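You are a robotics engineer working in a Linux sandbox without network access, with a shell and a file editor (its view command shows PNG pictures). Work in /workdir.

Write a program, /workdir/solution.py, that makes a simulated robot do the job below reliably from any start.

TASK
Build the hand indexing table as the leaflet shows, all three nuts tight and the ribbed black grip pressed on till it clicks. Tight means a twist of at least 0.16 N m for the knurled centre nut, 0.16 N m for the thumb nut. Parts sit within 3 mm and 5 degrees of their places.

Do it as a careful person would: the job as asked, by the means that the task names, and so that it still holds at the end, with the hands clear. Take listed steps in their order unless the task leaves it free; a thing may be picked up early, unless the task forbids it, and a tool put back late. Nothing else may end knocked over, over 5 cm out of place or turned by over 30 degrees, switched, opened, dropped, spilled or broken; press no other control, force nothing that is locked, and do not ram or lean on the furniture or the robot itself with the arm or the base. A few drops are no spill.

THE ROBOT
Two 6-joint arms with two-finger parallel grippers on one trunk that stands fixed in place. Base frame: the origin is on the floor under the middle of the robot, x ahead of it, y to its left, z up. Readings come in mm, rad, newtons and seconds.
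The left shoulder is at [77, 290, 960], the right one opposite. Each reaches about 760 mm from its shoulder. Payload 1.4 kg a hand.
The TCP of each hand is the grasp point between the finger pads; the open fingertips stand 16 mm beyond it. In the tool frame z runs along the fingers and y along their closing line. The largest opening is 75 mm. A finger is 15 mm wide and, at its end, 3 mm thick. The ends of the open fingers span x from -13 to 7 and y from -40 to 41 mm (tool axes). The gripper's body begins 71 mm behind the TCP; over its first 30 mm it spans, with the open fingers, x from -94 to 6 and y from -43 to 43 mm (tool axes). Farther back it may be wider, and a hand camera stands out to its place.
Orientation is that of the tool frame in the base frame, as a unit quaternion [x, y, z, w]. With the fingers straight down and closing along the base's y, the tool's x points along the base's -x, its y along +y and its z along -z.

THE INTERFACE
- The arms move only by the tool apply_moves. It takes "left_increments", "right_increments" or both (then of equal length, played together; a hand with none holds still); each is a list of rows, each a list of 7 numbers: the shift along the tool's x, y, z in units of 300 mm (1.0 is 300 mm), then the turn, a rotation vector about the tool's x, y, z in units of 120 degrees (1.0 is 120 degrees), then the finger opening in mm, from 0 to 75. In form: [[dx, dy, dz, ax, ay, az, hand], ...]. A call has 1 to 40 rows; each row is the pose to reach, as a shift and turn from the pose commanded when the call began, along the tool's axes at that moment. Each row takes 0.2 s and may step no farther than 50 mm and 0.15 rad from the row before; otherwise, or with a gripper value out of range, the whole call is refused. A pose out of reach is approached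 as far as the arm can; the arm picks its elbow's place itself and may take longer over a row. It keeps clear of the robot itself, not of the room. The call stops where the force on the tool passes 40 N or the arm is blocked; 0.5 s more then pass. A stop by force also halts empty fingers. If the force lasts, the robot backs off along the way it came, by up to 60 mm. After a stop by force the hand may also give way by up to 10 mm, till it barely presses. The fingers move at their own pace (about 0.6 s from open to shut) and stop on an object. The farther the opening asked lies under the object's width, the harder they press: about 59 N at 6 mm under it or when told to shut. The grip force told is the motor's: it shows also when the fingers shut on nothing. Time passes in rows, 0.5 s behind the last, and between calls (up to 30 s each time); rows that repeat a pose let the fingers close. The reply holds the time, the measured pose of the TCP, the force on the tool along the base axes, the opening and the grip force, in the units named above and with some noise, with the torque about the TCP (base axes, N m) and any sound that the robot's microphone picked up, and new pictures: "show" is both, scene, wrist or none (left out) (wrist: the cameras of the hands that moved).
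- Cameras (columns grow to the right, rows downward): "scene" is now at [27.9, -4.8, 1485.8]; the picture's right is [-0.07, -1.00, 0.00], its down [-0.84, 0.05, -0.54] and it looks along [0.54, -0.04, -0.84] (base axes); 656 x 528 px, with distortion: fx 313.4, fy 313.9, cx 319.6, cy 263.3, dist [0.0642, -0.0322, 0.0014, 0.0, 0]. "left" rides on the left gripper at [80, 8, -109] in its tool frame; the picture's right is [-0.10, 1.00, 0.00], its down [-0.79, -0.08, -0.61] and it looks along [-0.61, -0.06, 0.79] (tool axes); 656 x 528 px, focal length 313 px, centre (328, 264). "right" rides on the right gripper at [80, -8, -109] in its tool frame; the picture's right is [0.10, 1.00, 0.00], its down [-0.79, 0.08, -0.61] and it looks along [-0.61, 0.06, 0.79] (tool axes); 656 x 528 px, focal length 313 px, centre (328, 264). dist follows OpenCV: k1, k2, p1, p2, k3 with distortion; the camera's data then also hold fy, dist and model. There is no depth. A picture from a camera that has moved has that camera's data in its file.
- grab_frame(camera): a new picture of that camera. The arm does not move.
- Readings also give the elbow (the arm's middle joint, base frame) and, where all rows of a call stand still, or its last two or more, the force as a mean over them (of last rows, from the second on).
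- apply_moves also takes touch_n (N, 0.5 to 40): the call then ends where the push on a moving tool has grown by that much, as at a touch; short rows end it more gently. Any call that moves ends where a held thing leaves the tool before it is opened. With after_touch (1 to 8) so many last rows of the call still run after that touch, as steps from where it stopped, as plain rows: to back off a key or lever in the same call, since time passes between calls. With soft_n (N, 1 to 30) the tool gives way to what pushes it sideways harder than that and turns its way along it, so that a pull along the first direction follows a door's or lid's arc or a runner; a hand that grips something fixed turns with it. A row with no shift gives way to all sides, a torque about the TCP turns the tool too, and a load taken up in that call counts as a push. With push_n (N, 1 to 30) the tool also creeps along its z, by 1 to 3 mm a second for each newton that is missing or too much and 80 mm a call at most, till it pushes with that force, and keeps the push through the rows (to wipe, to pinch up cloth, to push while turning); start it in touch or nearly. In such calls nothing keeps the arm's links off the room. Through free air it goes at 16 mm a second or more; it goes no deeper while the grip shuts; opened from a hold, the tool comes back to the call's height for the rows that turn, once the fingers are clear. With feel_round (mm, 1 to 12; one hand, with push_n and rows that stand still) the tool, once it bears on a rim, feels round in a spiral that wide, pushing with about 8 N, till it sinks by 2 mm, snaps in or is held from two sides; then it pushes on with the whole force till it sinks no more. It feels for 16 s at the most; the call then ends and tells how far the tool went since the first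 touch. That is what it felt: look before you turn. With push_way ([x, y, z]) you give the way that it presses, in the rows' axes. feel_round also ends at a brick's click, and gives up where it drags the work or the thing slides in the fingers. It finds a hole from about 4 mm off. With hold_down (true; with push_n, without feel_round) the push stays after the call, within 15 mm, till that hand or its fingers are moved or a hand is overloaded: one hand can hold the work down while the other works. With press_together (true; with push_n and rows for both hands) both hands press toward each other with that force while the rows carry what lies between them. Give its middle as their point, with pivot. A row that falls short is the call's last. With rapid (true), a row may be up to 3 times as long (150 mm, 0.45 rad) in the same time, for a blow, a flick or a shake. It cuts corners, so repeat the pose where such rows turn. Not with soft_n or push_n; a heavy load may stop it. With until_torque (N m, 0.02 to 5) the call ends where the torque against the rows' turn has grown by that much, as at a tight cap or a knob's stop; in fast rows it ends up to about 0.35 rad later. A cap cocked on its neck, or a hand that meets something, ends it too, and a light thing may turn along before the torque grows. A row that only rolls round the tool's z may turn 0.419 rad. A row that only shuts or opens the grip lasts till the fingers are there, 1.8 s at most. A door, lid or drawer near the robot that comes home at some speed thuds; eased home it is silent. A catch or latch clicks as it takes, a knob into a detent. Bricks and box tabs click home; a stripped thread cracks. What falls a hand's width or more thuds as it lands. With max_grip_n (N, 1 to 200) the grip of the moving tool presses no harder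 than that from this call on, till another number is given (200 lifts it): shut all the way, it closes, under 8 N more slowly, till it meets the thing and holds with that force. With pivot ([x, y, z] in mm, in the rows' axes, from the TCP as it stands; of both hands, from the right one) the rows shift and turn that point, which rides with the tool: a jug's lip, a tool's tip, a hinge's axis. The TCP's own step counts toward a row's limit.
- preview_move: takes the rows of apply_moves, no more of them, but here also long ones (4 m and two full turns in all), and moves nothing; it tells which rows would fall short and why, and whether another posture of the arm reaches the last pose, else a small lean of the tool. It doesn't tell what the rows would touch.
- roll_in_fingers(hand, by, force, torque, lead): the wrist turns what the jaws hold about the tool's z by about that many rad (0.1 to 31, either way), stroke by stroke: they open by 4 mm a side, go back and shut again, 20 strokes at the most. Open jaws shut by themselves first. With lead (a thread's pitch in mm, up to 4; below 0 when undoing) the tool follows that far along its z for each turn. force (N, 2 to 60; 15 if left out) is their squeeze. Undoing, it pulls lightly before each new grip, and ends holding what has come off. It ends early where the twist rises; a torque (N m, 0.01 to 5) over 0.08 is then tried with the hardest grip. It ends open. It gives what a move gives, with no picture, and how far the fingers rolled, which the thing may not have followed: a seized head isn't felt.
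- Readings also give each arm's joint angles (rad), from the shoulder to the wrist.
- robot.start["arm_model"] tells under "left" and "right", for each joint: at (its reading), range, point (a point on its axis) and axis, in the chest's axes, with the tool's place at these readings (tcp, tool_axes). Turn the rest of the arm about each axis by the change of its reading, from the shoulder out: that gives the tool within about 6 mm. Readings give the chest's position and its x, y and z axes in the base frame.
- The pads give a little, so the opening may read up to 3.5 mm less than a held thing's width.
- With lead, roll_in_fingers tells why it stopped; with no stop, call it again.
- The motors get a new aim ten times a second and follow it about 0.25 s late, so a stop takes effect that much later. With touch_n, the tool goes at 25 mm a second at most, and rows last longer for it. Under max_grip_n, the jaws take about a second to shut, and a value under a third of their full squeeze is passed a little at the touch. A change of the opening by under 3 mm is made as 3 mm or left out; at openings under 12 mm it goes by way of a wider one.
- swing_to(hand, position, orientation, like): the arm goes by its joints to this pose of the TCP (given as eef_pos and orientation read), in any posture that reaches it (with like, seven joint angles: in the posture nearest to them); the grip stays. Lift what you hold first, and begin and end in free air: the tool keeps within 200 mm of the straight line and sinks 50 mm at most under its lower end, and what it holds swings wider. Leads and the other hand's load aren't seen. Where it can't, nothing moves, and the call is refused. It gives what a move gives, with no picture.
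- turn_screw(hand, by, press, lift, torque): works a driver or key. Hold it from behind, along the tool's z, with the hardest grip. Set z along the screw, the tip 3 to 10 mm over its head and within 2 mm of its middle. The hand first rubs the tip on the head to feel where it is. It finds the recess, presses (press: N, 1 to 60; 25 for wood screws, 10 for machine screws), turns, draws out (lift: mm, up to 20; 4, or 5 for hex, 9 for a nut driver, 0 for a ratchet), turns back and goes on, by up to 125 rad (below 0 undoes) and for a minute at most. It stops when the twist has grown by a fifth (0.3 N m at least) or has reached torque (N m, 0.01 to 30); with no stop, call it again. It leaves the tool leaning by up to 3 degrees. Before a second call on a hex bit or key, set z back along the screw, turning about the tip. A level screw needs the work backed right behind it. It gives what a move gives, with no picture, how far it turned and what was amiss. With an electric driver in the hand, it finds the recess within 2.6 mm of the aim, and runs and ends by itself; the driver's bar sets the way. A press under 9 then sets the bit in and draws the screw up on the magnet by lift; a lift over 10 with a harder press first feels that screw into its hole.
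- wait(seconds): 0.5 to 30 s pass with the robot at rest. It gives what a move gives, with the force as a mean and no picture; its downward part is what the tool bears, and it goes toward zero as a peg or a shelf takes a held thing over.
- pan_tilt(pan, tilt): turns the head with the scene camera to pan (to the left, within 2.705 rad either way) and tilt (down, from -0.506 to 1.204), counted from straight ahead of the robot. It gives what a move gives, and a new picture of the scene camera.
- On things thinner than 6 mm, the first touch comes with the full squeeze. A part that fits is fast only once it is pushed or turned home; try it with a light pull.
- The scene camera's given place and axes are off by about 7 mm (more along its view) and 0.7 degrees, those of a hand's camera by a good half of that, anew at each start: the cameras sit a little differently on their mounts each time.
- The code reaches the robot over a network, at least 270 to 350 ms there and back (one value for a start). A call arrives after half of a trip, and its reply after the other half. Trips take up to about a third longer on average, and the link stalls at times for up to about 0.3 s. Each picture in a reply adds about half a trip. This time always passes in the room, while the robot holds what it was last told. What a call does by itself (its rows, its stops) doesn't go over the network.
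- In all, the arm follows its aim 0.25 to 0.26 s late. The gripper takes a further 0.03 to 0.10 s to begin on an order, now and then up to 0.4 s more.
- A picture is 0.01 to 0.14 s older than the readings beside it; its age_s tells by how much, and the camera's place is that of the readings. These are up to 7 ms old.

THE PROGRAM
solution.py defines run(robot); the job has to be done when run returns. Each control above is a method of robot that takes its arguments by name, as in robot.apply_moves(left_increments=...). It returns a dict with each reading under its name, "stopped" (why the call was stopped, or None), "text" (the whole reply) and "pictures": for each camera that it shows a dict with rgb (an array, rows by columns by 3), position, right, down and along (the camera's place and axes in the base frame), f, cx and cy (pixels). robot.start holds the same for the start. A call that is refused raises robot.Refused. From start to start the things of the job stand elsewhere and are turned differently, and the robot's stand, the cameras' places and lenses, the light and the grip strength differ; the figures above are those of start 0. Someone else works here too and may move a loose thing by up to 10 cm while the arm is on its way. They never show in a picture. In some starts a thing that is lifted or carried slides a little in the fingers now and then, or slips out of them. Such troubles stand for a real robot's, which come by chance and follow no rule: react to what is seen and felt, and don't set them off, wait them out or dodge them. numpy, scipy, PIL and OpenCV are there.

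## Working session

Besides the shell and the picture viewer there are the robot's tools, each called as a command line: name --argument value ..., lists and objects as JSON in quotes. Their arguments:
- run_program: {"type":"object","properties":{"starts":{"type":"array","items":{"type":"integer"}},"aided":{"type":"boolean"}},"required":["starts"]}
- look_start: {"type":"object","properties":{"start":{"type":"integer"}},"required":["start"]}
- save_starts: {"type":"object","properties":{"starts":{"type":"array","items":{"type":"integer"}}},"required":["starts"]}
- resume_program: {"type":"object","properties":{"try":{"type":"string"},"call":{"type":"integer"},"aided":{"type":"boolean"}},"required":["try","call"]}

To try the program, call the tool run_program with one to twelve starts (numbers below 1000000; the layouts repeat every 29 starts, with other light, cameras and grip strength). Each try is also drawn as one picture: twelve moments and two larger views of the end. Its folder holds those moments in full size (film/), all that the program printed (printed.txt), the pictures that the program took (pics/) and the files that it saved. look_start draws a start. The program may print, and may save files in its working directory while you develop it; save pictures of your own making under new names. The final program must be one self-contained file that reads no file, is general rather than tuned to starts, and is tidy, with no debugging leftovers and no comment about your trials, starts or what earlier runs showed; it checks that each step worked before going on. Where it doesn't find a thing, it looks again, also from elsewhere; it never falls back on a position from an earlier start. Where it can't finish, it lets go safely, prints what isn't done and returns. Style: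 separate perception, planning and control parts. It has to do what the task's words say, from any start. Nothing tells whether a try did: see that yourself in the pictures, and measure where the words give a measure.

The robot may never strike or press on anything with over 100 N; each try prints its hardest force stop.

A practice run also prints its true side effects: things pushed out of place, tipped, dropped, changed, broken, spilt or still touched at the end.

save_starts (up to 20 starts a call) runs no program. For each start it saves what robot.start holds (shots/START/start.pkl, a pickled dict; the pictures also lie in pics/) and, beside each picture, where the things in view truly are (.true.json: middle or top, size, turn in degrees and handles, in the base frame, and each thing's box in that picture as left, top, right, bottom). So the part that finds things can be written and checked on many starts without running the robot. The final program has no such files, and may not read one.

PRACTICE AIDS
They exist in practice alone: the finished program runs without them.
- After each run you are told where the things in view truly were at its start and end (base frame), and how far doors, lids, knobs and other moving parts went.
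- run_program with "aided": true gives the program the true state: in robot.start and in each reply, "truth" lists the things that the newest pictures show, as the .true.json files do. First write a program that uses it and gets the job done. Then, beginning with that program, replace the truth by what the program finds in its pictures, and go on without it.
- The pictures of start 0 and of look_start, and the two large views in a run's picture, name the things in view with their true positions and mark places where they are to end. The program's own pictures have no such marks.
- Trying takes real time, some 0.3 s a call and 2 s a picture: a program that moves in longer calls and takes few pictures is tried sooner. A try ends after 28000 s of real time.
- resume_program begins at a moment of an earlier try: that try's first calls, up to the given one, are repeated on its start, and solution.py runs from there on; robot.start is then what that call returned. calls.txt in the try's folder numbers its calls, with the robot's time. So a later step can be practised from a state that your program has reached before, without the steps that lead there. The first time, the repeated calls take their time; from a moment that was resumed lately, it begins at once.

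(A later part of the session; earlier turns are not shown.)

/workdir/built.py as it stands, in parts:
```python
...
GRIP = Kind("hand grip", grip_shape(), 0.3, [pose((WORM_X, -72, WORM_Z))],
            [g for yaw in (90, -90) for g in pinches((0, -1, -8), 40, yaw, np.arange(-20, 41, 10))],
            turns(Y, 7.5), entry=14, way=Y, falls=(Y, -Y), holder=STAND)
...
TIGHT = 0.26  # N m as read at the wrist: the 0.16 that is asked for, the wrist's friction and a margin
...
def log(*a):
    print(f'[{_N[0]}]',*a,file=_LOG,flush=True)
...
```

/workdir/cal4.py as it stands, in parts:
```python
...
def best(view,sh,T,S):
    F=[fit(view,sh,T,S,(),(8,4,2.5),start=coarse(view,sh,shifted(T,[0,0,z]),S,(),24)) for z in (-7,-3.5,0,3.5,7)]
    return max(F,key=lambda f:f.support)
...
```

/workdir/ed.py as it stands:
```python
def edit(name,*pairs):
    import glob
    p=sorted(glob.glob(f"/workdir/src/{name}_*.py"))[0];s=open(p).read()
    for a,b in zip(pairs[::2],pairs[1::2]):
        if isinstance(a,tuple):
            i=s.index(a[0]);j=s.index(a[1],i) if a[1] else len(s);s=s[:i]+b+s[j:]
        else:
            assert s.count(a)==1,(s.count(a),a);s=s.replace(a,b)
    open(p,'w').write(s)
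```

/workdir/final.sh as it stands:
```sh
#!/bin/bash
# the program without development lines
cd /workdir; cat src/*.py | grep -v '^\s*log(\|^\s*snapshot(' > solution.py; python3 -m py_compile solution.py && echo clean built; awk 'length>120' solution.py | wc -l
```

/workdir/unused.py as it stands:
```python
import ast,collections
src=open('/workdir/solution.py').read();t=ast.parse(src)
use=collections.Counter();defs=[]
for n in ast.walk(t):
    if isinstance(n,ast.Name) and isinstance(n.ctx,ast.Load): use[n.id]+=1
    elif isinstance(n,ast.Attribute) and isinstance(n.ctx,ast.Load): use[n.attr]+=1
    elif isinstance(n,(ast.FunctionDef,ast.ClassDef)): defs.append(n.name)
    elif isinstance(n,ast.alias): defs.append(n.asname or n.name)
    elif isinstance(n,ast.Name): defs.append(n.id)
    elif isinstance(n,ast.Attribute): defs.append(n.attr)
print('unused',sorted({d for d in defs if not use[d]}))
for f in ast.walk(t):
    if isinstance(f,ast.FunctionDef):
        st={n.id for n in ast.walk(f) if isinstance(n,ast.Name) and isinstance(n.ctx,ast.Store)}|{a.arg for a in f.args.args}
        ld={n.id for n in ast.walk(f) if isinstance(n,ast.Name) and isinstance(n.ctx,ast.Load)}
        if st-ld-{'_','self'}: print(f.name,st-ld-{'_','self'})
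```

```bash
cd /workdir && sed -n 1850,2400p solution.py
```

```text
class Trouble(Exception):
    """A step didn't go as planned; the message says what was seen or felt."""


class Stopped(Trouble):
    """The robot ended a move before its last row."""


class NoWay(Trouble):
    """A hand hasn't set out, since no free way was found for it."""


class Miss(Trouble):
    """A part that is still in the hand didn't go home."""


@dataclass
class Load:
    part: Part
    width: float
    T: np.ndarray  # the part's pose in the tool's frame
    gripped: np.ndarray  # the same, when it last slid
    first: np.ndarray  # the same, when the fingers closed
    lay: np.ndarray  # its orientation in the room at that time

    @property
    def body(self):
        return self.part.kind.shape, self.T


class Arm:
    def __init__(self, robot, side):
        start = robot.start
        self.robot, self.side, self.load = robot, side, None
        self.over = None  # the tool pose that the hand hovers for
        self.exit = None  # while the hand is close among things: a Stance whose pose is in free air
        self.chain = Chain(start["arm_model"][side], pose(start["chest position"], np.transpose(start["chest axes"])))
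        self.read(start)
        self.model = Calibration(self.chain, inv(self.chain.forward(self.q)) @ View(start["pictures"][side]).T)
        self.aim, self.opening = self.q, min(75.0, self.width)

    def read(self, reply):
        self.reply = reply
        turn = Rotation.from_quat(reply[f"{self.side}_orientation"]).as_matrix()
        self.q = self.chain.inverse(pose(reply[f"{self.side}_eef_pos"], turn), reached=True)
        self.width = reply[f"{self.side}_gripper_width"]

    @property
    def T(self):
        return self.model.tool(self.q)

    def bodies(self):
        return [(finger_shape(round(self.width)), self.T), (WRIST, self.T)]

    @property
    def twist(self):
        """The torque about the vertical with which the hand turns something clockwise."""
        return self.reply[f"{self.side}_wrist_torque"][2]

    @property
    def point(self):
        """Where forces act, in the tool's frame: at the middle of the load."""
        return carry(self.load.T, self.load.part.kind.shape.middle) if self.load else 0 * Z

    def give(self, q, push=0 * Z):
        """How far beyond q the joints must aim to bear the load and to push with a force."""
        weight = self.load.part.kind.weight if self.load else 0
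        return self.chain.torques(q, self.point, push + weight * Z) / STIFFNESS

    def play(self, path, opening=None, push=0 * Z, **options):
        """Runs rows of joints; opening and push are one value or one for each row."""
        if not np.isfinite(path).all():
            raise Trouble(f"the {self.side} arm doesn't reach that far")
        aims, openings = [self.aim], [self.opening]
        for q, width in zip(np.clip(path + self.give(path, push), *self.chain.limits.T),
                            np.broadcast_to(self.opening if opening is None else opening, len(path))):
            count = 1 + int(max(np.divide(apart(*self.chain.forward(np.array([aims[-1], q]))), (45, 0.145))))
            aims += list(np.linspace(aims[-1], q, count + 1)[1:])
            openings += [width] * count
        for first in range(1, len(aims), 40):
            chunk = slice(first, first + 40)
            start = inv(self.chain.forward(self.aim))
            rows = [[*(to_twist(start @ T) / ROW_UNITS).tolist(), float(width)]
                    for T, width in zip(self.chain.forward(np.array(aims[chunk])), openings[chunk])]
            try:
                self.read(self.robot.apply_moves(**{f"{self.side}_increments": rows}, **options))
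            except self.robot.Refused as refusal:
                raise Trouble(f"a move of the {self.side} arm was refused: {refusal}") from refusal
            self.aim, self.opening = aims[chunk][-1], openings[chunk][-1]
            short = [key for key in self.reply if key.startswith(f"{self.side} hand")]
            if self.reply["stopped"] or short:
                self.trust_readings()
                raise Stopped(f"the {self.side} arm stopped: {self.reply['stopped'] or short[0]}")

    def lead(self, path):
        """The rows that make the joints follow a path in spite of their friction."""
        path = np.vstack([self.q, path])
        stuck, rows = np.zeros(6), []
        for before, q in zip(path, path[1:]):
            stuck = np.clip(stuck + 3 * (q - before), -FRICTION, FRICTION)
            rows.append(q + stuck)
        return np.array(rows)

    def glide(self, waypoints, opening=None, step=32):
        """Goes through joint waypoints, easing in and out."""
        points = np.vstack([self.q] + list(waypoints))
        lengths = np.r_[0, np.cumsum((np.abs(np.diff(points, axis=0)) * JOINT_LEVERS).max(1) + 1e-6)]
        fine = np.array([np.interp(np.linspace(0, lengths[-1], 60), lengths, joint) for joint in points.T]).T
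        tools = self.chain.forward(fine)
        steps = [max(d / step, a / 0.1) for d, a in (apart(A, B) for A, B in zip(tools, tools[1:]))]
        effort = np.r_[0, np.cumsum(steps) + 1e-9 * np.arange(1, 60)]
        count = int(effort[-1]) + 3
        speed = np.minimum(1, np.minimum(np.arange(count) + 0.5, count - 0.5 - np.arange(count)) / 2)
        marks = np.cumsum(speed) / speed.sum() * effort[-1]
        self.play(self.lead(np.array([np.interp(marks, effort, joint) for joint in fine.T]).T), opening)

    def straight(self, T, step):
        """Joints along the straight line from here to a tool pose."""
        here = self.T
        turn, count = rotvec(here[:3, :3].T @ T[:3, :3]), int(np.ceil(max(np.divide(apart(here, T), (step, 0.05)))))
        shares = np.linspace(0, 1, max(count, 1) + 1)[1:]
        return self.model.joints(np.array([pose((1 - s) * here[:3, 3] + s * T[:3, 3], here[:3, :3] @ rot(turn * s))
                                           for s in shares]))

    def line(self, T, step=10, opening=None, **options):
        self.play(self.lead(self.straight(T, step)), opening, **options)

    def settle(self, T, opening=None):
        """Goes to a near pose and shakes the friction out; what is left is the command's own error."""
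        q = self.model.joints(T)
        swings = np.repeat([1, -0.8, 0.62, -0.46, 0.32, -0.2, 0], 2)[:-1]
        self.play(np.vstack([self.straight(T, 12), q + swings[:, None] * DITHER]), opening)
        if apart(self.T, T)[0] > 12:
            raise Stopped(f"the {self.side} hand is held off its way")
        self.trust_readings()

    def trust_readings(self):
        """Takes the place where the free arm has come to rest for the one that it was told."""
        self.aim = self.q + self.give(self.q)

    def wiggle(self, T, way, level):
        """Presses the load along a way while it circles and rocks about a pose, the more the higher the level."""
        count = np.arange(26)
        swell = np.minimum(1, np.minimum(count + 1, 25 - count) / 5)[:, None]
        u = unit(np.cross(way, X))
        circle, rock = (swell * (np.outer(np.cos(a), u) + np.outer(np.sin(a), np.cross(way, u)))
                        for a in (count * 2 * np.pi / 7, count * 2 * np.pi / -11))
        rock = 0.5 * rock + np.outer(np.sin(count * 2 * np.pi / 9), way) * swell
        centre = carry(T, self.point)
        tools = [pose(centre + 1.3 * level * c, rot(r * (0.6 + 0.5 * level) * DEG)) @ pose(-centre) @ T
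                 for c, r in zip(circle, rock)]
        self.play(self.lead(self.model.joints(np.array(tools))), push=(1.5 + 0.8 * level) * way)

    def slide(self, T, push):
        """Draws the load to a pose while it pushes with a force."""
        path = np.linspace(self.q, self.model.joints(T), 4)[[0, 1, 2, 3, 3]]
        self.play(self.lead(path), push=push)

    def fingers(self, opening, **options):
        """Moves the fingers while the arm stays where it is and pushes on nothing."""
        self.play(np.array([self.q] * 4), opening, **options)

    def view(self):
        view = View(self.robot.grab_frame(camera=self.side)["pictures"][self.side])
        self.q = self.chain.inverse(view.T @ inv(self.model.nominal_mount), reached=True)
        return view


# ======================================================================================
# Control II: what a hand can do with a part, each thing checked by sight or touch
# ======================================================================================

TIGHT = 0.26  # N m as read at the wrist: the 0.16 that is asked for, the wrist's friction and a margin


class Hands:
    def __init__(self, robot, world):
        self.world, self.arms = world, [Arm(robot, side) for side in ("left", "right")]
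        self.strategist = Strategist(world, self.arms)

    def planner(self, arm, part=None):
        others = [body for other in self.arms if other is not arm for body in other.bodies()]
        return Planner(arm, self.world.bodies(part) + others)

    def look(self, arm):
        eye = Eye(arm, arm.view(), self.world)
        eye.see_base()
        return eye

    def sight(self, arm, goal):
        """Looks at the held part; returns the tool's pose that brings it to goal."""
        if not self.look(arm).see_load():
            raise Trouble("it isn't seen in the fingers")
        return goal @ inv(arm.load.T)

    def travel(self, arm, T, opening=75):
        """Takes a hand through free air; empty fingers that are wider than opening close to that."""
        load = arm.load and arm.load.body
        target, opening = arm.model.joints(T), min(opening, arm.opening)
        width = arm.width if load else opening
        route = np.isfinite(target).all() and self.planner(arm).route(arm.q, target, width, load)
        if not route:
            raise NoWay(f"there is no free way for the {arm.side} arm")
        arm.exit = arm.over = None
        try:
            arm.glide(route, opening)
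            if apart(arm.T, T)[0] > 25:
                raise Stopped(f"the {arm.side} hand is held off its way")
        except Stopped:
            arm.exit = Stance(shifted(arm.T, 45 * Z), Z, opening)
            raise
        if apart(arm.T, T)[0] > 10:
            arm.trust_readings()

    @staticmethod
    def park_pose(arm):
        foot = arm.chain.points[0]
        return pose([foot[0] + 200, 1.45 * foot[1], 1000], np.diag([-1.0, 1, -1]))

    def park(self, but=None):
        for arm in self.arms:
            if arm is not but and apart(arm.T, self.park_pose(arm))[0] > 50:
                self.travel(arm, self.park_pose(arm))

    def look_at(self, point, yaw=0, distance=210):
        """A look at a point with whichever hand gets there best; None if neither does."""
        for arm, T in islice(self.strategist.viewpoints(point, yaw, distance), 3):
            self.park(but=arm)
            with suppress(NoWay):
                self.travel(arm, T)
                if arm.opening < 40:
                    arm.fingers(75)
                return self.look(arm)
        return None

    def hunt(self, part, point):
        """Takes pictures of a point from three sides, to find a lost part in them."""
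        hunt = Hunt(part, self.world)
        for yaw, distance in ((0, 210), (60, 200), (-60, 200), (30, 230), (-30, 230), (0, 270), (45, 280), (-45, 280)):
            eye = len(hunt.shots) < 3 and self.look_at(point, yaw, distance)
            if eye:
                eye.see_around(point)
                hunt.add(eye.view, eye.others(part))
        return hunt

    def stand_off(self, plan, distances, room):
        """The nearest of some poses on the way in to a part at which the hand has room."""
        planner, pick = self.planner(plan.arm), plan.pick
        stops = [T for T in (shifted(pick.T, d * pick.back) for d in distances) if np.isfinite(planner.strain(T))]
        return max(stops, key=lambda T: planner.clearance(T, pick.opening, enough=room),
                   default=shifted(pick.T, distances[0] * pick.back))

    def hover(self, plan):
        """Brings a hand over a part and looks where that and its neighbours truly lie."""
        arm, part = plan.arm, plan.part
        self.park(but=arm)
        self.travel(arm, self.stand_off(plan, (70, 95, 120), 10), plan.pick.opening)
        arm.over, eye = plan.pick.T, self.look(arm)
        if not (eye.see_part(part, 30) or eye.see_part(part, 140)):
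            part.lose(part.T)
            part.blame(plan)
            raise Trouble("it isn't where it was")
        eye.see_around(part.middle, but=part)

    def close_in(self, plan):
        """Takes a last, near look at a part; returns the tool's pose for taking it."""
        arm, part, before = plan.arm, plan.part, plan.part.T
        arm.exit, arm.over = plan.pick._replace(T=arm.T), None
        arm.settle(self.stand_off(plan, (28, 42, 56, 70), AMPLE), plan.pick.opening)
        if not self.look(arm).see_part(part, 12) or np.any(np.greater(apart(before, part.T), (6, 0.25))):
            raise Trouble("it doesn't lie as it did a moment ago")
        return part.T @ inv(before) @ plan.pick.T

    def drag(self, plan):
        """Presses the shut fingertips on a part and draws it over the bench."""
        arm, part, length = plan.arm, plan.part, np.linalg.norm(plan.by)
        target, press = self.close_in(plan), min(3 + part.mishaps.total(), 7)
        arm.line(shifted(target, 4 * Z), 5)
        arm.line(shifted(target, -5 * Z), 2)
        start, before = pose([*target[:2, 3], arm.T[2, 3]], target[:3, :3]), part.T
        path = arm.model.joints(np.array([shifted(start, s * plan.by) for s in np.linspace(0, 1, int(length / 3))]))
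        try:
            arm.play(arm.lead(path), push=0.5 * (press + part.kind.weight) * unit(plan.by) - press * Z)
            arm.play(np.array([arm.q] * 2))
        finally:
            part.T = shifted(before, (arm.T - start)[:3, 3] * [1, 1, 0])
            part.dragged += length
            arm.exit = plan.leaving._replace(T=shifted(arm.T, 12 * Z + 65 * plan.leaving.back))
        arm.line(shifted(arm.T, 12 * Z), 3)
        self.back_out(arm)
        if part.perched or not self.look(arm).see_part(part, 20 + length):
            part.lose(part.T)
            return
        part.dragged += apart(before, part.T)[0] - length
        if apart(before, part.T)[0] < 0.3 * length:
            raise Trouble("the fingertips slide over it")

    def grasp(self, plan):
        """Goes down on a part from over it and closes the fingers."""
        arm, part, hold = plan.arm, plan.part, inv(plan.part.T) @ plan.pick.T
        target, place = self.close_in(plan), part.T
        self.world.lift(part)
        arm.line(target, 6)
        for _ in range(2):
            if apart(arm.T, target)[0] > 1.5:
                arm.line(target)
        for _ in range(6):
            at = inv(arm.T) @ place
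            arm.fingers(0, max_grip_n=70 if part.kind.weight > 1 else 45)
            if plan.grasp not in WORM.grasps or arm.width < plan.grasp.width:
                break
            arm.fingers(plan.pick.opening)  # their edges are on the shoulder beside its thin end, where it would swing
            target = shifted(target, -2 * place[:3, 1])
            arm.line(target, 1)
        if abs(arm.width + 0.5 - plan.grasp.width) > 3:
            raise Trouble(f"the fingers closed to {arm.width} mm instead of {plan.grasp.width}")
        held = from_twist(to_twist(at @ hold) * [1, 0, 1, 0, 1, 0]) @ inv(hold)
        arm.load = Load(part, arm.width, held, held, held, place[:3, :3])
        arm.exit = Stance(shifted(arm.T, 25 * Z), Z, plan.pick.opening)

    def present(self, plan):
        """Brings the held part to just before its seat's entry; returns the plan, amended if the part has slid."""
        arm, kind = plan.arm, plan.part.kind
        entry, planner, settled, led_in = -kind.way * (kind.entry + 4), self.planner(arm), 0, False
        for _ in range(6):
            seated = self.sight(arm, plan.goal)
            slid = np.any(np.greater(apart(seated, plan.place.T), (4, 5 * DEG)))
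            too_far = np.isinf(planner.strain(shifted(seated, entry)))
            if slid and (too_far or planner.clearance(seated, arm.width + 5) < 0):
                plan = self.strategist.amend(plan)
                if plan is None:
                    raise Trouble("it has slid too far in the fingers")
                seated = plan.place.T
            target = shifted(seated, entry)
            distance, angle = apart(arm.T, target)
            aside = np.linalg.norm(np.cross((target - arm.T)[:3, 3], kind.way))
            if distance > 38 or angle > 8 * DEG or (distance > 10 and not led_in and planner.clearance(
                    shifted(target, (arm.T - target)[:3, 3] / 2), arm.width, arm.load.body, enough=1) < 0):
                self.travel(arm, planner.lead_in(target, arm.width, arm.load.body))
                led_in = True
            elif settled < 2 and (aside > 1.2 or distance > 4):
                arm.settle(target)
                settled += 1
            else:
                return plan
        raise Trouble("it keeps sliding in the fingers")

    def feed(self, arm, goal, tolerance=2.0):
        """Feeds the held part along its way to goal. Where it bears on a rim it is slid towards the middle, where it
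        jams it is wiggled."""
        def offset():
            whole = (goal - arm.T @ arm.load.T)[:3, 3]
            return whole @ way, whole - way * (whole @ way)

        seated, way, force, stuck = goal @ inv(arm.load.T), arm.load.part.kind.way, 0.5, 0
        for _ in range(50):
            before, aside = offset()
            guess = 0.12 * stuck * rot(way * 2.4 * stuck) @ X
            toward = unit(aside + guess)
            if not stuck:
                step = min(14, before + 6)
                arm.line(shifted(seated, way * (step - before)), 2.5)
            elif stuck % 3 == 0 or (stuck == 1 and np.linalg.norm(aside) < 0.6):
                arm.wiggle(shifted(seated, -way * before), way, min(1 + stuck // 4, 4))
            else:
                arm.slide(shifted(seated, guess + 0.8 * toward - way * before), 2 * way + force * toward)
            free = before - offset()[0] > (2.5 if stuck else step - 5) and offset()[0] > tolerance
            if not free:
                seated = self.sight(arm, goal)
                (short, aside), eye = offset(), arm.model.camera(arm.q)[:3, 3]
                if short < 5 and depth_off(arm.T @ arm.load.T, goal, way, eye) < tolerance:
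                    return
                if stuck % 3:
                    force = np.clip(force + np.clip(0.15 * ((aside + guess) @ toward + 0.8), -0.4, 0.35), 0.2, 2.5)
            stuck = 0 if free else stuck + 1
            if stuck > 18:
                break
        raise Miss(f"it stays {offset()[0]:.0f} mm short of its seat")

    @staticmethod
    def is_fast(arm, way):
        """Whether the held part withstands a light pull against the way it went on."""
        arm.play(np.array([arm.q] * 2))
        before = arm.T
        arm.line(shifted(before, -8 * way), 2.5)
        given = (before - arm.T)[:3, 3] @ way
        if given < 4.2:
            arm.line(before, 2.5)
        return given < 4.2

    def press_on(self, arm, goal):
        """Slides the held grip on its shaft and pushes ever harder till it clicks."""
        way = arm.load.part.kind.way
        self.feed(arm, shifted(goal, -7 * way))
        ramp_up_and_down = np.interp(range(12), [-1, 4, 6, 11], [0, 1, 1, 0])[:, None]
        for force in (4, 18, 24, 30):
            q = arm.model.joints(self.sight(arm, goal))
            with suppress(Stopped):
                arm.play(np.array([q] * 12), push=force * ramp_up_and_down * way, max_grip_n=200)
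            if any(sound in str(arm.reply.get("heard")) for sound in ("snap", "click")):
                return
        if not self.is_fast(arm, way):
            raise Miss("it doesn't click on")

    def start_nut(self, arm, goal):
        """Sets the held nut on its stud and gives it a first turn."""
        part = arm.load.part
        self.feed(arm, shifted(goal, (part.kind.entry - 1.5) * Z), 2.5)
        T = shifted(goal @ inv(arm.load.T), (part.kind.entry - 3) * Z)
        tools, first = self.planner(arm, part).stroke(T, goal[:3, 3], arm.width + 6)
        arm.play(arm.lead(arm.model.joints(tools[first:])), push=-Z, max_grip_n=part.kind.squeeze)
        arm.exit = arm.exit._replace(T=shifted(arm.T, 15 * Z))
        if not self.is_fast(arm, -Z):
            raise Miss("it doesn't catch its thread")

    @contextmanager
    def straddling(self, part):
        """Keeps open fingers round a part on its stud; gives what Strategist.screwing does."""
        arm, width, tools = self.strategist.screwing(part) or (None, None, None)
        if arm is None:
            raise Trouble("there is no room to turn it")
        part.mishaps[arm.side] += 1
        middle = tools[len(tools) // 2]
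        self.park(but=arm)
        self.travel(arm, shifted(middle, 40 * Z), width + 10)
        self.look(arm)
        arm.settle(shifted(middle, 22 * Z), width + 10)
        self.look(arm)
        try:
            arm.line(middle, 5)
            yield arm, width, tools
        finally:
            arm.exit = Stance(shifted(arm.T, 35 * Z), Z, width + 10)
        self.back_out(arm)

    def tighten(self, part):
        """Turns a nut down its stud stroke by stroke till it is tight; returns the arm that did it. A nut that may be
        snug is turned in small steps only, since fingers that slip far round it roll off."""
        squeeze, sag, snug = part.kind.squeeze, 0, bool(part.mishaps)
        with self.straddling(part) as (arm, width, tools):
            for _ in range(18 * 48 // len(tools)):
                stroke = arm.model.joints(shifted(tools, sag * Z))
                if snug or self.turn(arm, stroke, width, max_grip_n=squeeze, until_torque=0.18) > 0.11:
                    twist = self.try_twist(arm, stroke[max(0, len(tools) // 2 - 3):], width, squeeze)
                    if twist >= TIGHT:
                        return arm
                    snug = twist > 0.15
                    squeeze += 6 * snug
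                sag = np.clip(sag + 0.6 * (tools[0] - arm.T)[2, 3], -2, 5)
            raise Trouble("it doesn't get tight")

    def rotate(self, part, angle):
        """Turns a part on its stud counter-clockwise by an angle, as far as one stroke goes."""
        with self.straddling(part) as (arm, width, tools):
            most = 7.5 * DEG * (len(tools) - 2)
            arc = spin(Z, np.linspace(-0.5, 0.5, 9) * np.clip(angle, -most, most), part.seat[:3, 3])
            self.turn(arm, arm.model.joints(arc @ tools[len(tools) // 2]), width, max_grip_n=60)

    @staticmethod
    def swing_back(arm, stroke):
        """Takes the open fingers back along a stroke to its start."""
        arm.play(arm.lead(stroke[np.abs(stroke - arm.q).sum(1).argmin()::-1]))

    def turn(self, arm, stroke, width, **limits):
        """Grips a nut at the start of a stroke, turns and opens; returns the twist that was felt at the end, which is
        infinite where the stroke was cut short."""
        self.swing_back(arm, stroke)
        try:
            arm.play(arm.lead(np.vstack([stroke[:1], stroke[:1], stroke])), 0, **limits)
            twist = arm.twist
        except Stopped:
            twist = np.inf
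        self.let_go(arm, width)
        return twist

    @staticmethod
    def let_go(arm, width):
        """Opens the fingers round a nut, which should still be between them."""
        if abs(arm.width + 0.5 - width) > 3:
            raise Trouble(f"the fingers have come off it and are {arm.width} mm apart")
        arm.play(np.array([arm.q] * 2), width + 10)

    def try_twist(self, arm, stroke, width, squeeze):
        """Turns a nut on in small steps; returns the greatest twist that it withstood."""
        self.swing_back(arm, stroke)
        arm.fingers(0, max_grip_n=squeeze)
        twists = []
        for before, q in zip(stroke, stroke[1:7]):
            with suppress(Stopped):
                arm.play(arm.lead(np.linspace(before, q, 3)[1:]))
                twists.append(arm.twist)
            if max(twists, default=0) >= TIGHT:
                break
        self.let_go(arm, width)
        return max(twists, default=0)

    def release(self, arm, stance):
        """Lets go of the held part and backs out."""
        arm.load = None
        arm.play(np.array([arm.q] * 2))
        arm.exit = stance._replace(T=shifted(arm.T, 70 * stance.back))
        self.back_out(arm)

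    @staticmethod
    def back_out(arm):
        """Draws a hand out to free air, with the fingers open unless they hold a part."""
        way_out, arm.exit = arm.exit, None
        if way_out and not arm.load:
            arm.fingers(way_out.opening)
        if way_out:
            path = arm.straight(pose(way_out.T[:3, 3], arm.T[:3, :3]), 5)
            path = path[arm.chain.slack(path) > min(0.01, arm.chain.slack(arm.q) - 0.005)]
            if len(path):
                arm.play(arm.lead(path[np.r_[:min(5, len(path) - 1), 5:len(path) - 1:2, len(path) - 1]]))

    def lay(self, arm, stance, doubtful):
        """Lays the held part on the bench; one that has swung in the fingers is set on its low end and swung back
        about that. If it is doubtful how it then lies, it counts as lost."""
        def touch_down(T):
            """The shift from the stance at which the part, held at T, has its lowest corner where that is to lie."""
            now, then = (carry(stance.T @ held, part.kind.shape.corners) for held in (T, load.first))
            lowest = now[:, 2].argmin()
            return np.r_[(then - now)[lowest, :2], max(BENCH - now[lowest, 2], -2)]

        part, load = arm.load.part, arm.load
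        self.look(arm).see_load()
        self.travel(arm, shifted(stance.T, touch_down(load.T) + 28 * Z))
        self.look(arm).see_load()
        arm.exit = stance._replace(T=arm.T, back=Z)
        if touch_down(load.T)[2] > 6:
            arm.line(shifted(stance.T, touch_down(load.T)), 4)
            load.T = load.first
        arm.line(shifted(stance.T, touch_down(load.T) - 2.5 * Z), 4)
        part.put(arm.T @ load.T, np.inf)
        self.release(arm, stance)
        if doubtful or not self.look(arm).see_part(part, 40):
            part.lose(part.T)


# ======================================================================================
# The job: the leaflet's steps in their order, each taken up again after a trouble
# ======================================================================================

ATTEMPTS = 10  # troubles in one step
MOVES = 30  # things done in one step
SEARCHES = 2  # of the whole bench for one part
SETBACKS = (Trouble, ValueError)  # the latter comes from a fit or a plan that has no numerical solution


class Job:
```

```bash
cd /workdir && sed -n '2400,$p' solution.py
```

```text
class Job:
    def __init__(self, robot):
        self.robot, self.world = robot, World()
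        self.hands = Hands(robot, self.world)

    def overview(self, pan=0.05, tilt=1.0):
        view = View(self.robot.pan_tilt(pan=pan, tilt=tilt)["pictures"]["scene"])
        return view, [body for arm in self.hands.arms for body in arm.bodies()]

    def stand_by(self):
        """Takes the hands out of the head's view."""
        for arm in self.hands.arms:
            Eye(arm, View(self.robot.start["pictures"][arm.side]), self.world).see_hand()
            with suppress(Stopped):
                arm.glide([arm.model.joints(self.hands.park_pose(arm))], 75)

    def get_ready(self):
        """Surveys the bench with the head, and finds out where the hands truly are."""
        self.hands.park()
        for pan, tilt in ((0.05, 1.0), (0.25, 0.9), (-0.2, 0.9), (0.05, 0.75)):
            view, hands = self.overview(pan, tilt)
            if self.world.find_fixtures(view, hands):
                break
        else:
            raise Trouble("the table's base and the leaflet aren't to be seen")
        self.world.survey(view, hands)
        for arm in self.hands.arms:
            self.calibrate(arm)
            self.hands.park()

    def calibrate(self, arm):
        """Lets a hand look at the base from several sides."""
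        target, good = carry(self.world.base, [-15, 0, 15]), 0
        for yaw, distance in ((0, 270), (0, 230), (60, 230), (25, 210), (-60, 230), (-25, 210), (0, 200), (40, 250)):
            planner = self.hands.planner(arm)
            views = [planner.outlook(target, distance, yaw, lean) for lean in range(5 + 15 * (good % 2), 50, 5)]
            views = [T for T in views if np.isfinite(planner.strain(T)) and planner.clearance(T, 75) > 8]
            if views and good < 5:
                self.hands.travel(arm, views[0])
                eye = Eye(arm, arm.view(), self.world)
                good += eye.see_base()
                eye.see_hand()
        if good < 3:
            raise Trouble(f"the {arm.side} camera doesn't make out the base")

    def inspect(self):
        """Lets a hand's camera check a part that only the head has seen; tells whether there was one."""
        part = min((part for part in self.world.parts if part.loose and not part.checked),
                   key=lambda part: part.T[1, 3], default=None)
        if part:
            point = part.middle
            eye = self.hands.look_at(point)
            if eye:
                eye.see_around(point, but=part)
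            part.checked = True
            if eye and not (eye.see_part(part, 30) or eye.see_part(part, 120)):
                part.lose(None)
        return part is not None

    def leads(self, part):
        """Points near which a lost part may lie: where it was, where the head sees its like, and where it doesn't
        see well."""
        if part.last is not None:
            yield np.r_[carry(part.last, part.kind.shape.middle)[:2], BENCH + 20]
        for pan in (0.05, -0.3, 0.35):
            self.hands.park()
            view, hands = self.overview(pan)
            hunt = Hunt(part, self.world)
            hunt.add(view, [(shape, inv(view.T) @ T) for shape, T in self.world.bodies(part) + hands])
            yield from hunt.spots(self.world.base[:3, 3], 480)[:2]
        for x, y in ((60, 110), (60, -110), (-110, 0), (-160, 250), (-160, -250), (40, -300), (40, 280)):
            yield self.world.base[:3, 3] + [x, y, 20]

    def finds(self, part, likely):
        """What the hands' cameras find along the leads; each place is searched once."""
        searched = []
        for point in (point for point in self.leads(part) if is_new(point, searched, 30)):
            wide = self.hands.hunt(part, point)
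            for spot in (spot for spot in wide.spots(point, 140) if is_new(spot, searched, 20)):
                searched.append(spot)
                yield (self.hands.hunt(part, spot) if is_new(spot, [point], 50) else wide).find(spot, likely)
            searched.append(point)

    def find(self, part):
        """Looks for a part whose place isn't known, first on its seat if it was lost on the way in there."""
        kind, likely = part.kind, [] if part.last is None else [part.last, *self.world.nests(part)]
        for seat in self.world.open_seats(part) if likely else ():
            if np.linalg.norm(np.cross((seat - part.last)[:3, 3], kind.way)) < 15:
                seat, last = nearest(seat @ kind.alike, part.last), part.last
                likely += [shifted(seat, -kind.way * short) for short in np.arange(0, kind.entry + 8, 5)]
                part.T = part.seat = seat
                if self.sits(None, part, kind.entry if kind.squeeze else 0):
                    return
                part.lose(last)
        best = Find(0.2 if part.sought else 0.3, None)
        for found in self.finds(part, likely):
            best = max(best, found, key=lambda found: found.sureness)
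            if best.sureness > 0.45:
                break
        if best.T is None:
            part.sought += 1
            raise Trouble(f"the {kind.name} isn't to be found")
        part.put(best.T, 3 if self.world.touches(part, best.T) else 6)

    def recover(self):
        """Gets the hands out into free air, and empty."""
        for arm in self.hands.arms:
            if arm.load:
                place = arm.T @ arm.load.T
                with suppress(Stopped):
                    arm.fingers(0)
                if arm.width < arm.load.width - 6:
                    arm.load.part.lose(place)
                    arm.load = None
            if arm.exit:
                self.hands.back_out(arm)
                arm.trust_readings()
            if arm.load:
                stance = self.hands.strategist.laying(arm)
                if stance is None:
                    raise Trouble("there is no place to lay it down")
                self.hands.lay(arm, stance, doubtful=True)

    def sits(self, arm, part, height=0.0):
        """Whether a part is seen on its seat, or no higher over it than given; an arm that is near looks first."""
        for yaw in (None if arm else 0, 50, -50):
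            eye = self.hands.look(arm) if yaw is None else self.hands.look_at(part.seat[:3, 3], yaw)
            short = eye and eye.see_seated(part)
            if short is not None and short < height + 2.5:
                return True
        return False

    def check_seat(self, arm, part, height=0.0):
        if not self.sits(arm, part, height):
            part.lose(part.seat)
            raise Trouble("it isn't seen on its seat")

    def install(self, plan):
        """Takes the held part to its seat and leaves it there."""
        hands, arm, part, kind = self.hands, plan.arm, plan.part, plan.part.kind
        put_on = hands.start_nut if kind.squeeze else hands.press_on if kind is GRIP else hands.feed
        for attempt in range(3):
            if attempt or np.linalg.norm(np.cross((plan.goal - arm.T @ arm.load.T)[:3, 3], kind.way)) > 3:
                hands.back_out(arm)
                plan = hands.present(plan)
            arm.exit = plan.place._replace(T=shifted(plan.goal @ inv(arm.load.T), -kind.way * (kind.entry + 8)))
            try:
                put_on(arm, plan.goal)
                break
            except Miss as miss:
                if attempt == 2:
                    raise
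        part.T = part.seat = plan.goal
        hands.release(arm, plan.place._replace(back=Z) if kind.squeeze else plan.place)
        self.check_seat(arm, part, kind.entry if kind.squeeze else 0)

    def approach(self, choose):
        """Hovers over parts till the plan that choose() gives suits what the hand's camera sees."""
        plan = choose()
        for _ in range(5):
            if plan is None:
                raise Trouble("there is no way to take it")
            self.hands.hover(plan)
            before, plan = plan, choose()
            if (type(plan) is type(before) and plan.arm is before.arm and plan.part is before.part
                    and np.all(np.less(apart(before.pick.T, plan.pick.T), (15, 0.3)))):
                return plan
        raise Trouble("it shows differently at each look")

    def move(self, choose):
        """Carries out the plan that choose() gives."""
        plan = self.approach(choose)
        arm, part = plan.arm, plan.part
        part.blame(plan)
        if isinstance(plan, Drag):
            self.hands.drag(plan)
        else:
            self.hands.grasp(plan)
            if plan.final:
                self.install(plan)
                part.fitted = not part.kind.squeeze
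            else:
                self.hands.back_out(arm)
                self.hands.lay(arm, plan.place, doubtful=part.overturned or part.perched)
        part.mishaps.clear()

    def find_strays(self):
        """Looks for a lost part that hasn't been looked for yet; tells whether there was one."""
        for part in self.world.parts:
            if part.kind.seats and part.T is None and not part.sought:
                self.find(part)
                return True
        return False

    def square_plate(self):
        """Turns the face plate square if it isn't, with its nut eased; tells whether that had to be done."""
        (plate,), (nut,) = self.world.parts_of(PLATE), self.world.parts_of(CENTRE_NUT)
        eye = self.hands.look_at(plate.seat[:3, 3])
        angle = eye.see_turn(plate) if eye else 0
        if abs(angle) < (3.8 if nut.fitted else 2) * DEG:
            return False
        if nut.fitted:
            nut.fitted = False
            self.hands.rotate(nut, np.pi)
        self.hands.rotate(plate, -angle)
        return True

    def prepare(self):
        """Does one thing that makes the bench ready for building; tells whether there was one to do."""
        strategist = self.hands.strategist
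        if self.inspect() or self.find_strays():
            return True
        for part in self.world.parts:
            if part.kind.seats and part.loose and strategist.hemmed_in(part) and strategist.relocate(part):
                self.move(lambda: strategist.relocate(part))
                return True
        return False

    def advance(self, kind):
        """Does one thing that brings the parts of a kind nearer to being fitted; tells whether there was one to do."""
        strategist = self.hands.strategist
        parts = [part for part in self.world.parts_of(kind) if not part.fitted]
        if not parts:
            return kind in (PLATE, CENTRE_NUT) and self.square_plate()
        started, loose = [part for part in parts if part.seat is not None], [part for part in parts if part.loose]
        if started:
            self.check_seat(self.hands.tighten(started[0]) if kind.squeeze else None, started[0])
            started[0].fitted = True
        elif self.find_strays():
            pass
        elif not loose:
            if parts[0].sought >= SEARCHES:
                raise Trouble("it is gone")
            self.find(parts[0])
        elif blocking := next(filter(strategist.relocate, strategist.in_the_way(kind)), None):
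            self.move(lambda: strategist.relocate(blocking))
        else:
            self.move(lambda: strategist.fetch([part for part in parts if part.loose]))
        return True

    def persist(self, name, action):
        """Repeats an action till it has nothing left to do, and puts things in order after each trouble."""
        troubles, muddled = 0, True
        for _ in range(MOVES):
            try:
                if muddled:
                    self.recover()
                    muddled = False
                if not action():
                    return
            except SETBACKS as trouble:
                print(f"{name}: {trouble}")
                troubles, muddled = troubles + 1, True
                if troubles >= ATTEMPTS:
                    break
        raise Trouble(f"{name}: given up")

    def build(self):
        self.stand_by()
        self.persist("looking round", self.get_ready)
        with suppress(Trouble):
            self.persist("making ready", self.prepare)
        for kind in STEPS:
            self.persist(kind.name, lambda: self.advance(kind))

    def withdraw(self):
        """Leaves nothing in the fingers and takes the hands away from the table."""
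        for _ in range(3):
            with suppress(*SETBACKS):
                self.recover()
                self.hands.park()
                return


def run(robot):
    job = Job(robot)
    try:
        job.build()
    except SETBACKS as trouble:
        print(trouble)
    job.withdraw()
    missing = [part.kind.name for part in job.world.parts if part.kind.seats and not part.fitted]
    print("Not fitted: " + ", ".join(missing) if missing else "The table is built.")
```

```bash
cd /workdir && grep -n "except Miss" -A4 src/j_job.py; grep -n "def tighten" -A22 src/i_skills.py; grep -n "def press_on" -A18 src/i_skills.py; python3 -m pyflakes solution.py 2>&1 | head; python3 unused.py
```

```text
164:            except Miss as miss:
165-                log('MISS', miss)
166-                if attempt == 2:
167-                    raise
168-        part.T = part.seat = plan.goal
280:    def tighten(self, part):
281-        """Turns a nut down its stud stroke by stroke till it is tight; returns the arm that did it. A nut that may be
282-        snug is turned in small steps only, since fingers that slip far round it roll off."""
283-        squeeze, sag, snug = part.kind.squeeze, 0, bool(part.mishaps)
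284-        with self.straddling(part) as (arm, width, tools):
285-            for _ in range(18 * 48 // len(tools)):
286-                stroke = arm.model.joints(shifted(tools, sag * Z))
287-                if snug or self.turn(arm, stroke, width, max_grip_n=squeeze, until_torque=0.18) > 0.11:
288-                    twist = self.try_twist(arm, stroke[max(0, len(tools) // 2 - 3):], width, squeeze)
289-                    if twist >= TIGHT:
290-                        return arm
291-                    snug = twist > 0.15
292-                    squeeze += 6 * snug
293-                log('   height %.1f sag %.1f' % ((arm.T - tools[0])[2, 3], sag))
294-                sag = np.clip(sag + 0.6 * (tools[0] - arm.T)[2, 3], -2, 5)
295-            raise Trouble("it doesn't get tight")
296-
297-    def rotate(self, part, angle):
298-        """Turns a part on its stud counter-clockwise by an angle, as far as one stroke goes."""
299-        with self.straddling(part) as (arm, width, tools):
300-            most = 7.5 * DEG * (len(tools) - 2)
301-            arc = spin(Z, np.linspace(-0.5, 0.5, 9) * np.clip(angle, -most, most), part.seat[:3, 3])
302-            self.turn(arm, arm.model.joints(arc @ tools[len(tools) // 2]), width, max_grip_n=60)
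233:    def press_on(self, arm, goal):
234-        """Slides the held grip on its shaft and pushes ever harder till it clicks."""
235-        way = arm.load.part.kind.way
236-        self.feed(arm, shifted(goal, -7 * way))
237-        ramp_up_and_down = np.interp(range(12), [-1, 4, 6, 11], [0, 1, 1, 0])[:, None]
238-        for force in (4, 18, 24, 30):
239-            q = arm.model.joints(self.sight(arm, goal))
240-            with suppress(Stopped):
241-                arm.play(np.array([q] * 12), push=force * ramp_up_and_down * way, max_grip_n=200)
242-            if any(sound in str(arm.reply.get("heard")) for sound in ("snap", "click")):
243-                return
244-        if not self.is_fast(arm, way):
245-            raise Miss("it doesn't click on")
246-
247-    def start_nut(self, arm, goal):
248-        """Sets the held nut on its stud and gives it a first turn."""
249-        part = arm.load.part
250-        self.feed(arm, shifted(goal, (part.kind.entry - 1.5) * Z), 2.5)
251-        T = shifted(goal @ inv(arm.load.T), (part.kind.entry - 3) * Z)
python3.13: No module named pyflakes
unused ['_', '__init__', '__post_init__', 'run']
```

```bash
cd /workdir && python3 - <<'E'
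from ed import edit
edit('j',"""                log('MISS', miss)
""","""                print(f"{kind.name}: {miss}")
""")
edit('i',"""                    if twist >= TIGHT:
                        return arm
""","""                    if twist >= TIGHT:
                        print(f"{part.kind.name}: tight, it withstands {twist:.2f} N m")
                        return arm
""","""for sound in ("snap", "click")):
                return
""","""for sound in ("snap", "click")):
                print(f"{GRIP.name}: it has clicked on")
                return
""")
edit('j',"if best.sureness > 0.45:","if best.sureness > 0.41:")
E
./final.sh; grep -n "FOUND" runs/*/printed.txt 2>/dev/null | awk '{print}' | sed 's/runs\///' | cut -c1-170 | tail -80; ls runs | tail -5
```

```text
clean built
0
041_start156
041_start157
042_start151
043_start151
044_start152
```

```bash
cd /workdir && ls runs/044_start152; grep -rn "FOUND" runs/*/printed.txt runs/*/*.txt 2>/dev/null | head -3; cat tr.sh; cat dbg.py | head -60
```

```text
calls.txt
dbg.pkl
film
film.png
log.txt
o0132_part.jpg
o0134_part.jpg
o0142_part.jpg
o0147_base.jpg
o0149_part.jpg
o0153_base.jpg
o0157_part.jpg
o0159_part.jpg
o0167_part.jpg
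o0170_base.jpg
o0170_part.jpg
o0172_base.jpg
o0172_part.jpg
o0174_part.jpg
o0180_base.jpg
o0180_part.jpg
o0182_base.jpg
o0182_part.jpg
o0184_base.jpg
o0184_part.jpg
o0187_base.jpg
o0189_base.jpg
o0191_base.jpg
o0191_part.jpg
o0194_base.jpg
o0194_part.jpg
o0196_base.jpg
o0196_part.jpg
o0198_base.jpg
o0198_part.jpg
o0200_base.jpg
o0200_part.jpg
o0202_base.jpg
o0204_base.jpg
o0204_part.jpg
o0206_base.jpg
o0210_base.jpg
o0213_base.jpg
o0213_part.jpg
o0215_base.jpg
o0215_part.jpg
o0217_base.jpg
o0217_part.jpg
o0219_base.jpg
o0219_part.jpg
o0221_base.jpg
o0221_part.jpg
o0223_part.jpg
o0230_base.jpg
o0233_part.jpg
o0235_part.jpg
o0239_load.jpg
o0241_base.jpg
o0241_load.jpg
o0248_base.jpg
o0248_part.jpg
o0250_base.jpg
o0250_part.jpg
o0254_base.jpg
o0254_part.jpg
o0258_base.jpg
o0258_part.jpg
o0260_base.jpg
o0262_base.jpg
o0262_part.jpg
o0267_base.jpg
o0267_part.jpg
o0269_base.jpg
o0269_part.jpg
o0272_base.jpg
o0272_part.jpg
o0275_base.jpg
o0275_part.jpg
o0277_base.jpg
o0277_part.jpg
o0279_base.jpg
o0279_part.jpg
o0282_base.jpg
o0284_base.jpg
o0286_base.jpg
o0286_part.jpg
o0289_base.jpg
o0289_part.jpg
o0291_base.jpg
o0291_part.jpg
o0293_base.jpg
o0293_part.jpg
o0295_base.jpg
o0299_base.jpg
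o0302_base.jpg
o0302_part.jpg
o0304_base.jpg
o0304_part.jpg
o0306_base.jpg
o0306_part.jpg
o0308_base.jpg
o0308_part.jpg
o0310_base.jpg
o0310_part.jpg
o0312_base.jpg
o0312_part.jpg
o0314_base.jpg
o0314_part.jpg
o0316_base.jpg
o0316_part.jpg
o0318_part.jpg
o0325_base.jpg
o0328_base.jpg
o0328_part.jpg
o0330_base.jpg
o0330_part.jpg
o0336_base.jpg
o0336_load.jpg
o0338_base.jpg
o0338_load.jpg
o0345_base.jpg
o0345_part.jpg
o0347_base.jpg
o0347_part.jpg
o0351_base.jpg
o0351_part.jpg
o0355_base.jpg
o0355_part.jpg
o0357_base.jpg
o0359_base.jpg
o0359_part.jpg
o0364_base.jpg
o0364_part.jpg
o0366_base.jpg
o0366_part.jpg
o0368_base.jpg
o0368_part.jpg
o0371_base.jpg
o0373_base.jpg
o0375_base.jpg
o0375_part.jpg
o0378_base.jpg
o0378_part.jpg
o0380_base.jpg
o0380_part.jpg
o0382_base.jpg
o0382_part.jpg
o0384_base.jpg
o0388_base.jpg
o0391_base.jpg
o0391_part.jpg
o0393_base.jpg
o0393_part.jpg
o0395_base.jpg
o0395_part.jpg
o0397_base.jpg
o0397_part.jpg
o0399_base.jpg
o0399_part.jpg
o0401_base.jpg
o0401_part.jpg
o0403_base.jpg
o0403_part.jpg
o0405_base.jpg
o0405_part.jpg
o0407_part.jpg
o0414_base.jpg
o0417_base.jpg
o0417_part.jpg
o0420_base.jpg
o0420_part.jpg
o0422_base.jpg
o0422_part.jpg
o0425_base.jpg
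o0425_part.jpg
o0431_base.jpg
o0431_part.jpg
o0433_base.jpg
o0433_part.jpg
o0436_base.jpg
o0436_part.jpg
o0439_base.jpg
o0439_part.jpg
o0441_base.jpg
o0441_part.jpg
o0443_base.jpg
o0443_part.jpg
o0446_base.jpg
o0448_base.jpg
o0450_base.jpg
o0450_part.jpg
o0453_base.jpg
o0453_part.jpg
o0455_base.jpg
o0455_part.jpg
o0457_base.jpg
o0457_part.jpg
o0459_base.jpg
o0459_part.jpg
o0461_base.jpg
o0463_base.jpg
o0463_part.jpg
o0465_base.jpg
o0469_base.jpg
o0472_base.jpg
o0472_part.jpg
o0474_base.jpg
o0474_part.jpg
o0476_base.jpg
o0476_part.jpg
o0478_base.jpg
o0478_part.jpg
o0480_base.jpg
o0480_part.jpg
o0482_base.jpg
o0482_part.jpg
o0484_base.jpg
o0484_part.jpg
o0486_base.jpg
o0486_part.jpg
o0488_part.jpg
o0495_base.jpg
o0498_base.jpg
o0498_part.jpg
o0501_base.jpg
o0501_part.jpg
o0503_base.jpg
o0503_part.jpg
o0509_base.jpg
o0509_load.jpg
o0511_base.jpg
o0511_load.jpg
o0518_base.jpg
o0518_part.jpg
o0520_base.jpg
o0520_part.jpg
o0523_base.jpg
o0523_part.jpg
o0526_base.jpg
o0526_part.jpg
o0528_base.jpg
o0528_part.jpg
o0532_base.jpg
o0532_load.jpg
o0534_base.jpg
o0534_load.jpg
o0541_base.jpg
o0541_part.jpg
o0543_base.jpg
o0545_base.jpg
o0545_part.jpg
o0547_base.jpg
o0547_part.jpg
o0549_base.jpg
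o0549_part.jpg
o0555_base.jpg
o0555_load.jpg
o0562_base.jpg
o0562_part.jpg
o0564_base.jpg
o0566_base.jpg
o0566_part.jpg
o0568_base.jpg
o0568_part.jpg
o0570_base.jpg
o0570_part.jpg
o0572_base.jpg
o0572_part.jpg
o0574_part.jpg
o0576_part.jpg
o0580_base.jpg
o0580_load.jpg
o0582_base.jpg
o0582_load.jpg
o0589_base.jpg
o0589_part.jpg
o0591_base.jpg
o0591_part.jpg
o0594_base.jpg
o0594_part.jpg
o0597_base.jpg
o0597_part.jpg
o0599_part.jpg
o0605_load.jpg
o0607_base.jpg
o0607_load.jpg
o0609_base.jpg
o0609_load.jpg
o0611_base.jpg
o0611_load.jpg
o0614_base.jpg
o0614_load.jpg
o0616_base.jpg
o0616_load.jpg
o0618_base.jpg
o0618_load.jpg
o0620_base.jpg
o0620_load.jpg
o0622_base.jpg
o0622_load.jpg
o0624_base.jpg
o0624_load.jpg
o0627_base.jpg
o0627_load.jpg
o0631_base.jpg
o0631_seated.jpg
pics
printed.txt
snap142.pkl
snap155.pkl
snap167.pkl
snap230.pkl
snap245.pkl
snap325.pkl
snap342.pkl
snap414.pkl
snap495.pkl
snap515.pkl
snap523.pkl
snap538.pkl
snap545.pkl
snap572.pkl
snap586.pkl
snap594.pkl
snap631.pkl
solution.py
runs/036_start112/log.txt:91:[61]    FOUND thrust bearing 0.75 [594. 248. 748.] down [-0. -0. -1.]  tilt 179
runs/036_start112/log.txt:179:[134]    FOUND half shell 0.57 [418. 230. 748.] down [-0. -0. -1.]  tilt 1
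runs/036_start112/log.txt:211:[155]    FOUND half shell 0.53 [389.  96. 748.] down [-0. -0. -1.]  tilt 1
#!/bin/bash
# tr.sh prefix : troubles of the tries
for r in runs/$1*; do [ -f $r/log.txt ] && awk -v r=$r '/==/{last=$0} /TROUBLE|MISS|Traceback|Error/{print substr(r,6), substr(last,1,42), "|", substr($0,1,120)}' $r/log.txt | uniq; done


# ---------------- development only ----------------
import pickle as _pk, time as _tm, os as _os
np.set_printoptions(suppress=True,precision=2,linewidth=200)
_LOG=open('log.txt','a');_FITS=[];_N=[0];_REP=[]
def log(*a):
    print(f'[{_N[0]}]',*a,file=_LOG,flush=True)
_name={id(BASE):'base',id(LEAFLET):'leaflet'}
KINDS=STEPS+[GEAR,CRADLE,STAND]
for _k in KINDS:
    _name[id(_k.shape)]=_k.name
    if _k.holder: _name[id(_k.nested)]=_k.name+'+'
def _draw(view,items,size=420):
    pts=[view.project(carry(T,visible_edges(view,s,T,o)[:,:3])) for s,T,o in items]
    al=np.vstack(pts)
    if len(al): c=(al.max(0)+al.min(0))/2;r=int(np.ptp(al,axis=0).max()/2+25)
    else: c=view.centre;r=328
    k=size/(2*r);M=np.array([[-k,0,size/2+k*c[0]],[0,-k,size/2+k*c[1]]])
    im=cv2.warpAffine((255*(view.rgb[:,:,::-1]/255)**.8).astype(np.uint8),M,(size,size),flags=cv2.INTER_CUBIC)
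    for p,col in zip(pts,[(255,0,255),(255,255,0),(0,0,255),(255,0,0)]*5):
        for q in p@M[:,:2].T+M[:,2]: cv2.circle(im,tuple((q*16).astype(int).tolist()),11,col,-1,cv2.LINE_AA,4)
    return im
_locate=locate;_seen=[]
def locate(view,shape,guess,cov,others=(),reach=12):
    f=_locate(view,shape,guess,cov,others,reach);_seen.append((f,shape,guess,others));return f
def _wrap_eye(name):
    orig=getattr(Eye,name)
    def w(self,*a,**k):
        _seen.clear();t=_tm.process_time();before=self.camera.copy();r=orig(self,*a,**k)
        if _seen:
            f,sh,g,o=max(_seen,key=lambda e:e[0].support*(e[0].count>30))
            if f.count:
                log(name,self.arm.side,_name.get(id(sh)),'ok' if r is not None and r is not False else 'NO','sup',np.array([e[0].support for e in _seen]),'n',f.count,'d',to_twist(inv(g)@f.T)*[1,1,1,57,57,57],'cam moved',(self.camera-before)[:3,3],'%.1fs'%(_tm.process_time()-t))
                im=_draw(self.view,[(sh,f.T,o)]);cv2.putText(im,f'{_N[0]} {name[4:]} {f.support:.2f}',(3,14),0,.5,(0,0,255),1);cv2.imwrite(f'o{_N[0]:04d}_{name[4:]}.jpg',im)
                _FITS.append(dict(others=[(_name[id(a)],b) for a,b in o if id(a) in _name],n=_N[0],what=name,side=self.arm.side,name=_name.get(id(sh)),T=f.T,support=f.support,cam=self.camera,q=self.q,width=self.arm.width,mount=self.model.mount(),ok=r is not None and r is not False))
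        return r
    setattr(Eye,name,w)
for _n in [n for n in dir(Eye) if n.startswith('see_') and n!='see_around']: _wrap_eye(_n)
class _Spy:
    def __init__(s,r): s.r=r;s.start=r.start;s.Refused=r.Refused
    def __getattr__(s,n):
        f=getattr(s.r,n)
        def w(**k):
            rep=f(**k)
            if n!='preview_move': _N[0]+=1
            _REP.append((n,k,{a:(b if a!='pictures' else {c:{x:y for x,y in p.items() if x!='rgb'} for c,p in b.items()}) for a,b in rep.items()}))
            odd={a:b for a,b in rep.items() if b is not None and not a.startswith(('left_','right_','chest','head','left joints','right joints')) and a not in('text','time','pictures','taken','stops so far') and not a.startswith('stopped in')}
            if odd: log(n,odd)
            return rep
        return w
def snapshot(J,tag,*more):
    r=J.robot
    class P(_pk.Pickler):
        def persistent_id(s,o):
            if o is r: return ('r',0)
            if isinstance(o,Kind): return ('k',o.name)
            if isinstance(o,Rest): return ('s',o.kind.name,o.kind.rests.index(o))
            if isinstance(o,type) and o.__name__ in globals() and o.__module__==Arm.__module__: return ('c',o.__name__)
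    P(open(f'snap{_N[0]}.pkl','wb')).dump((J,_N[0],more));log('snapshot',tag)
```

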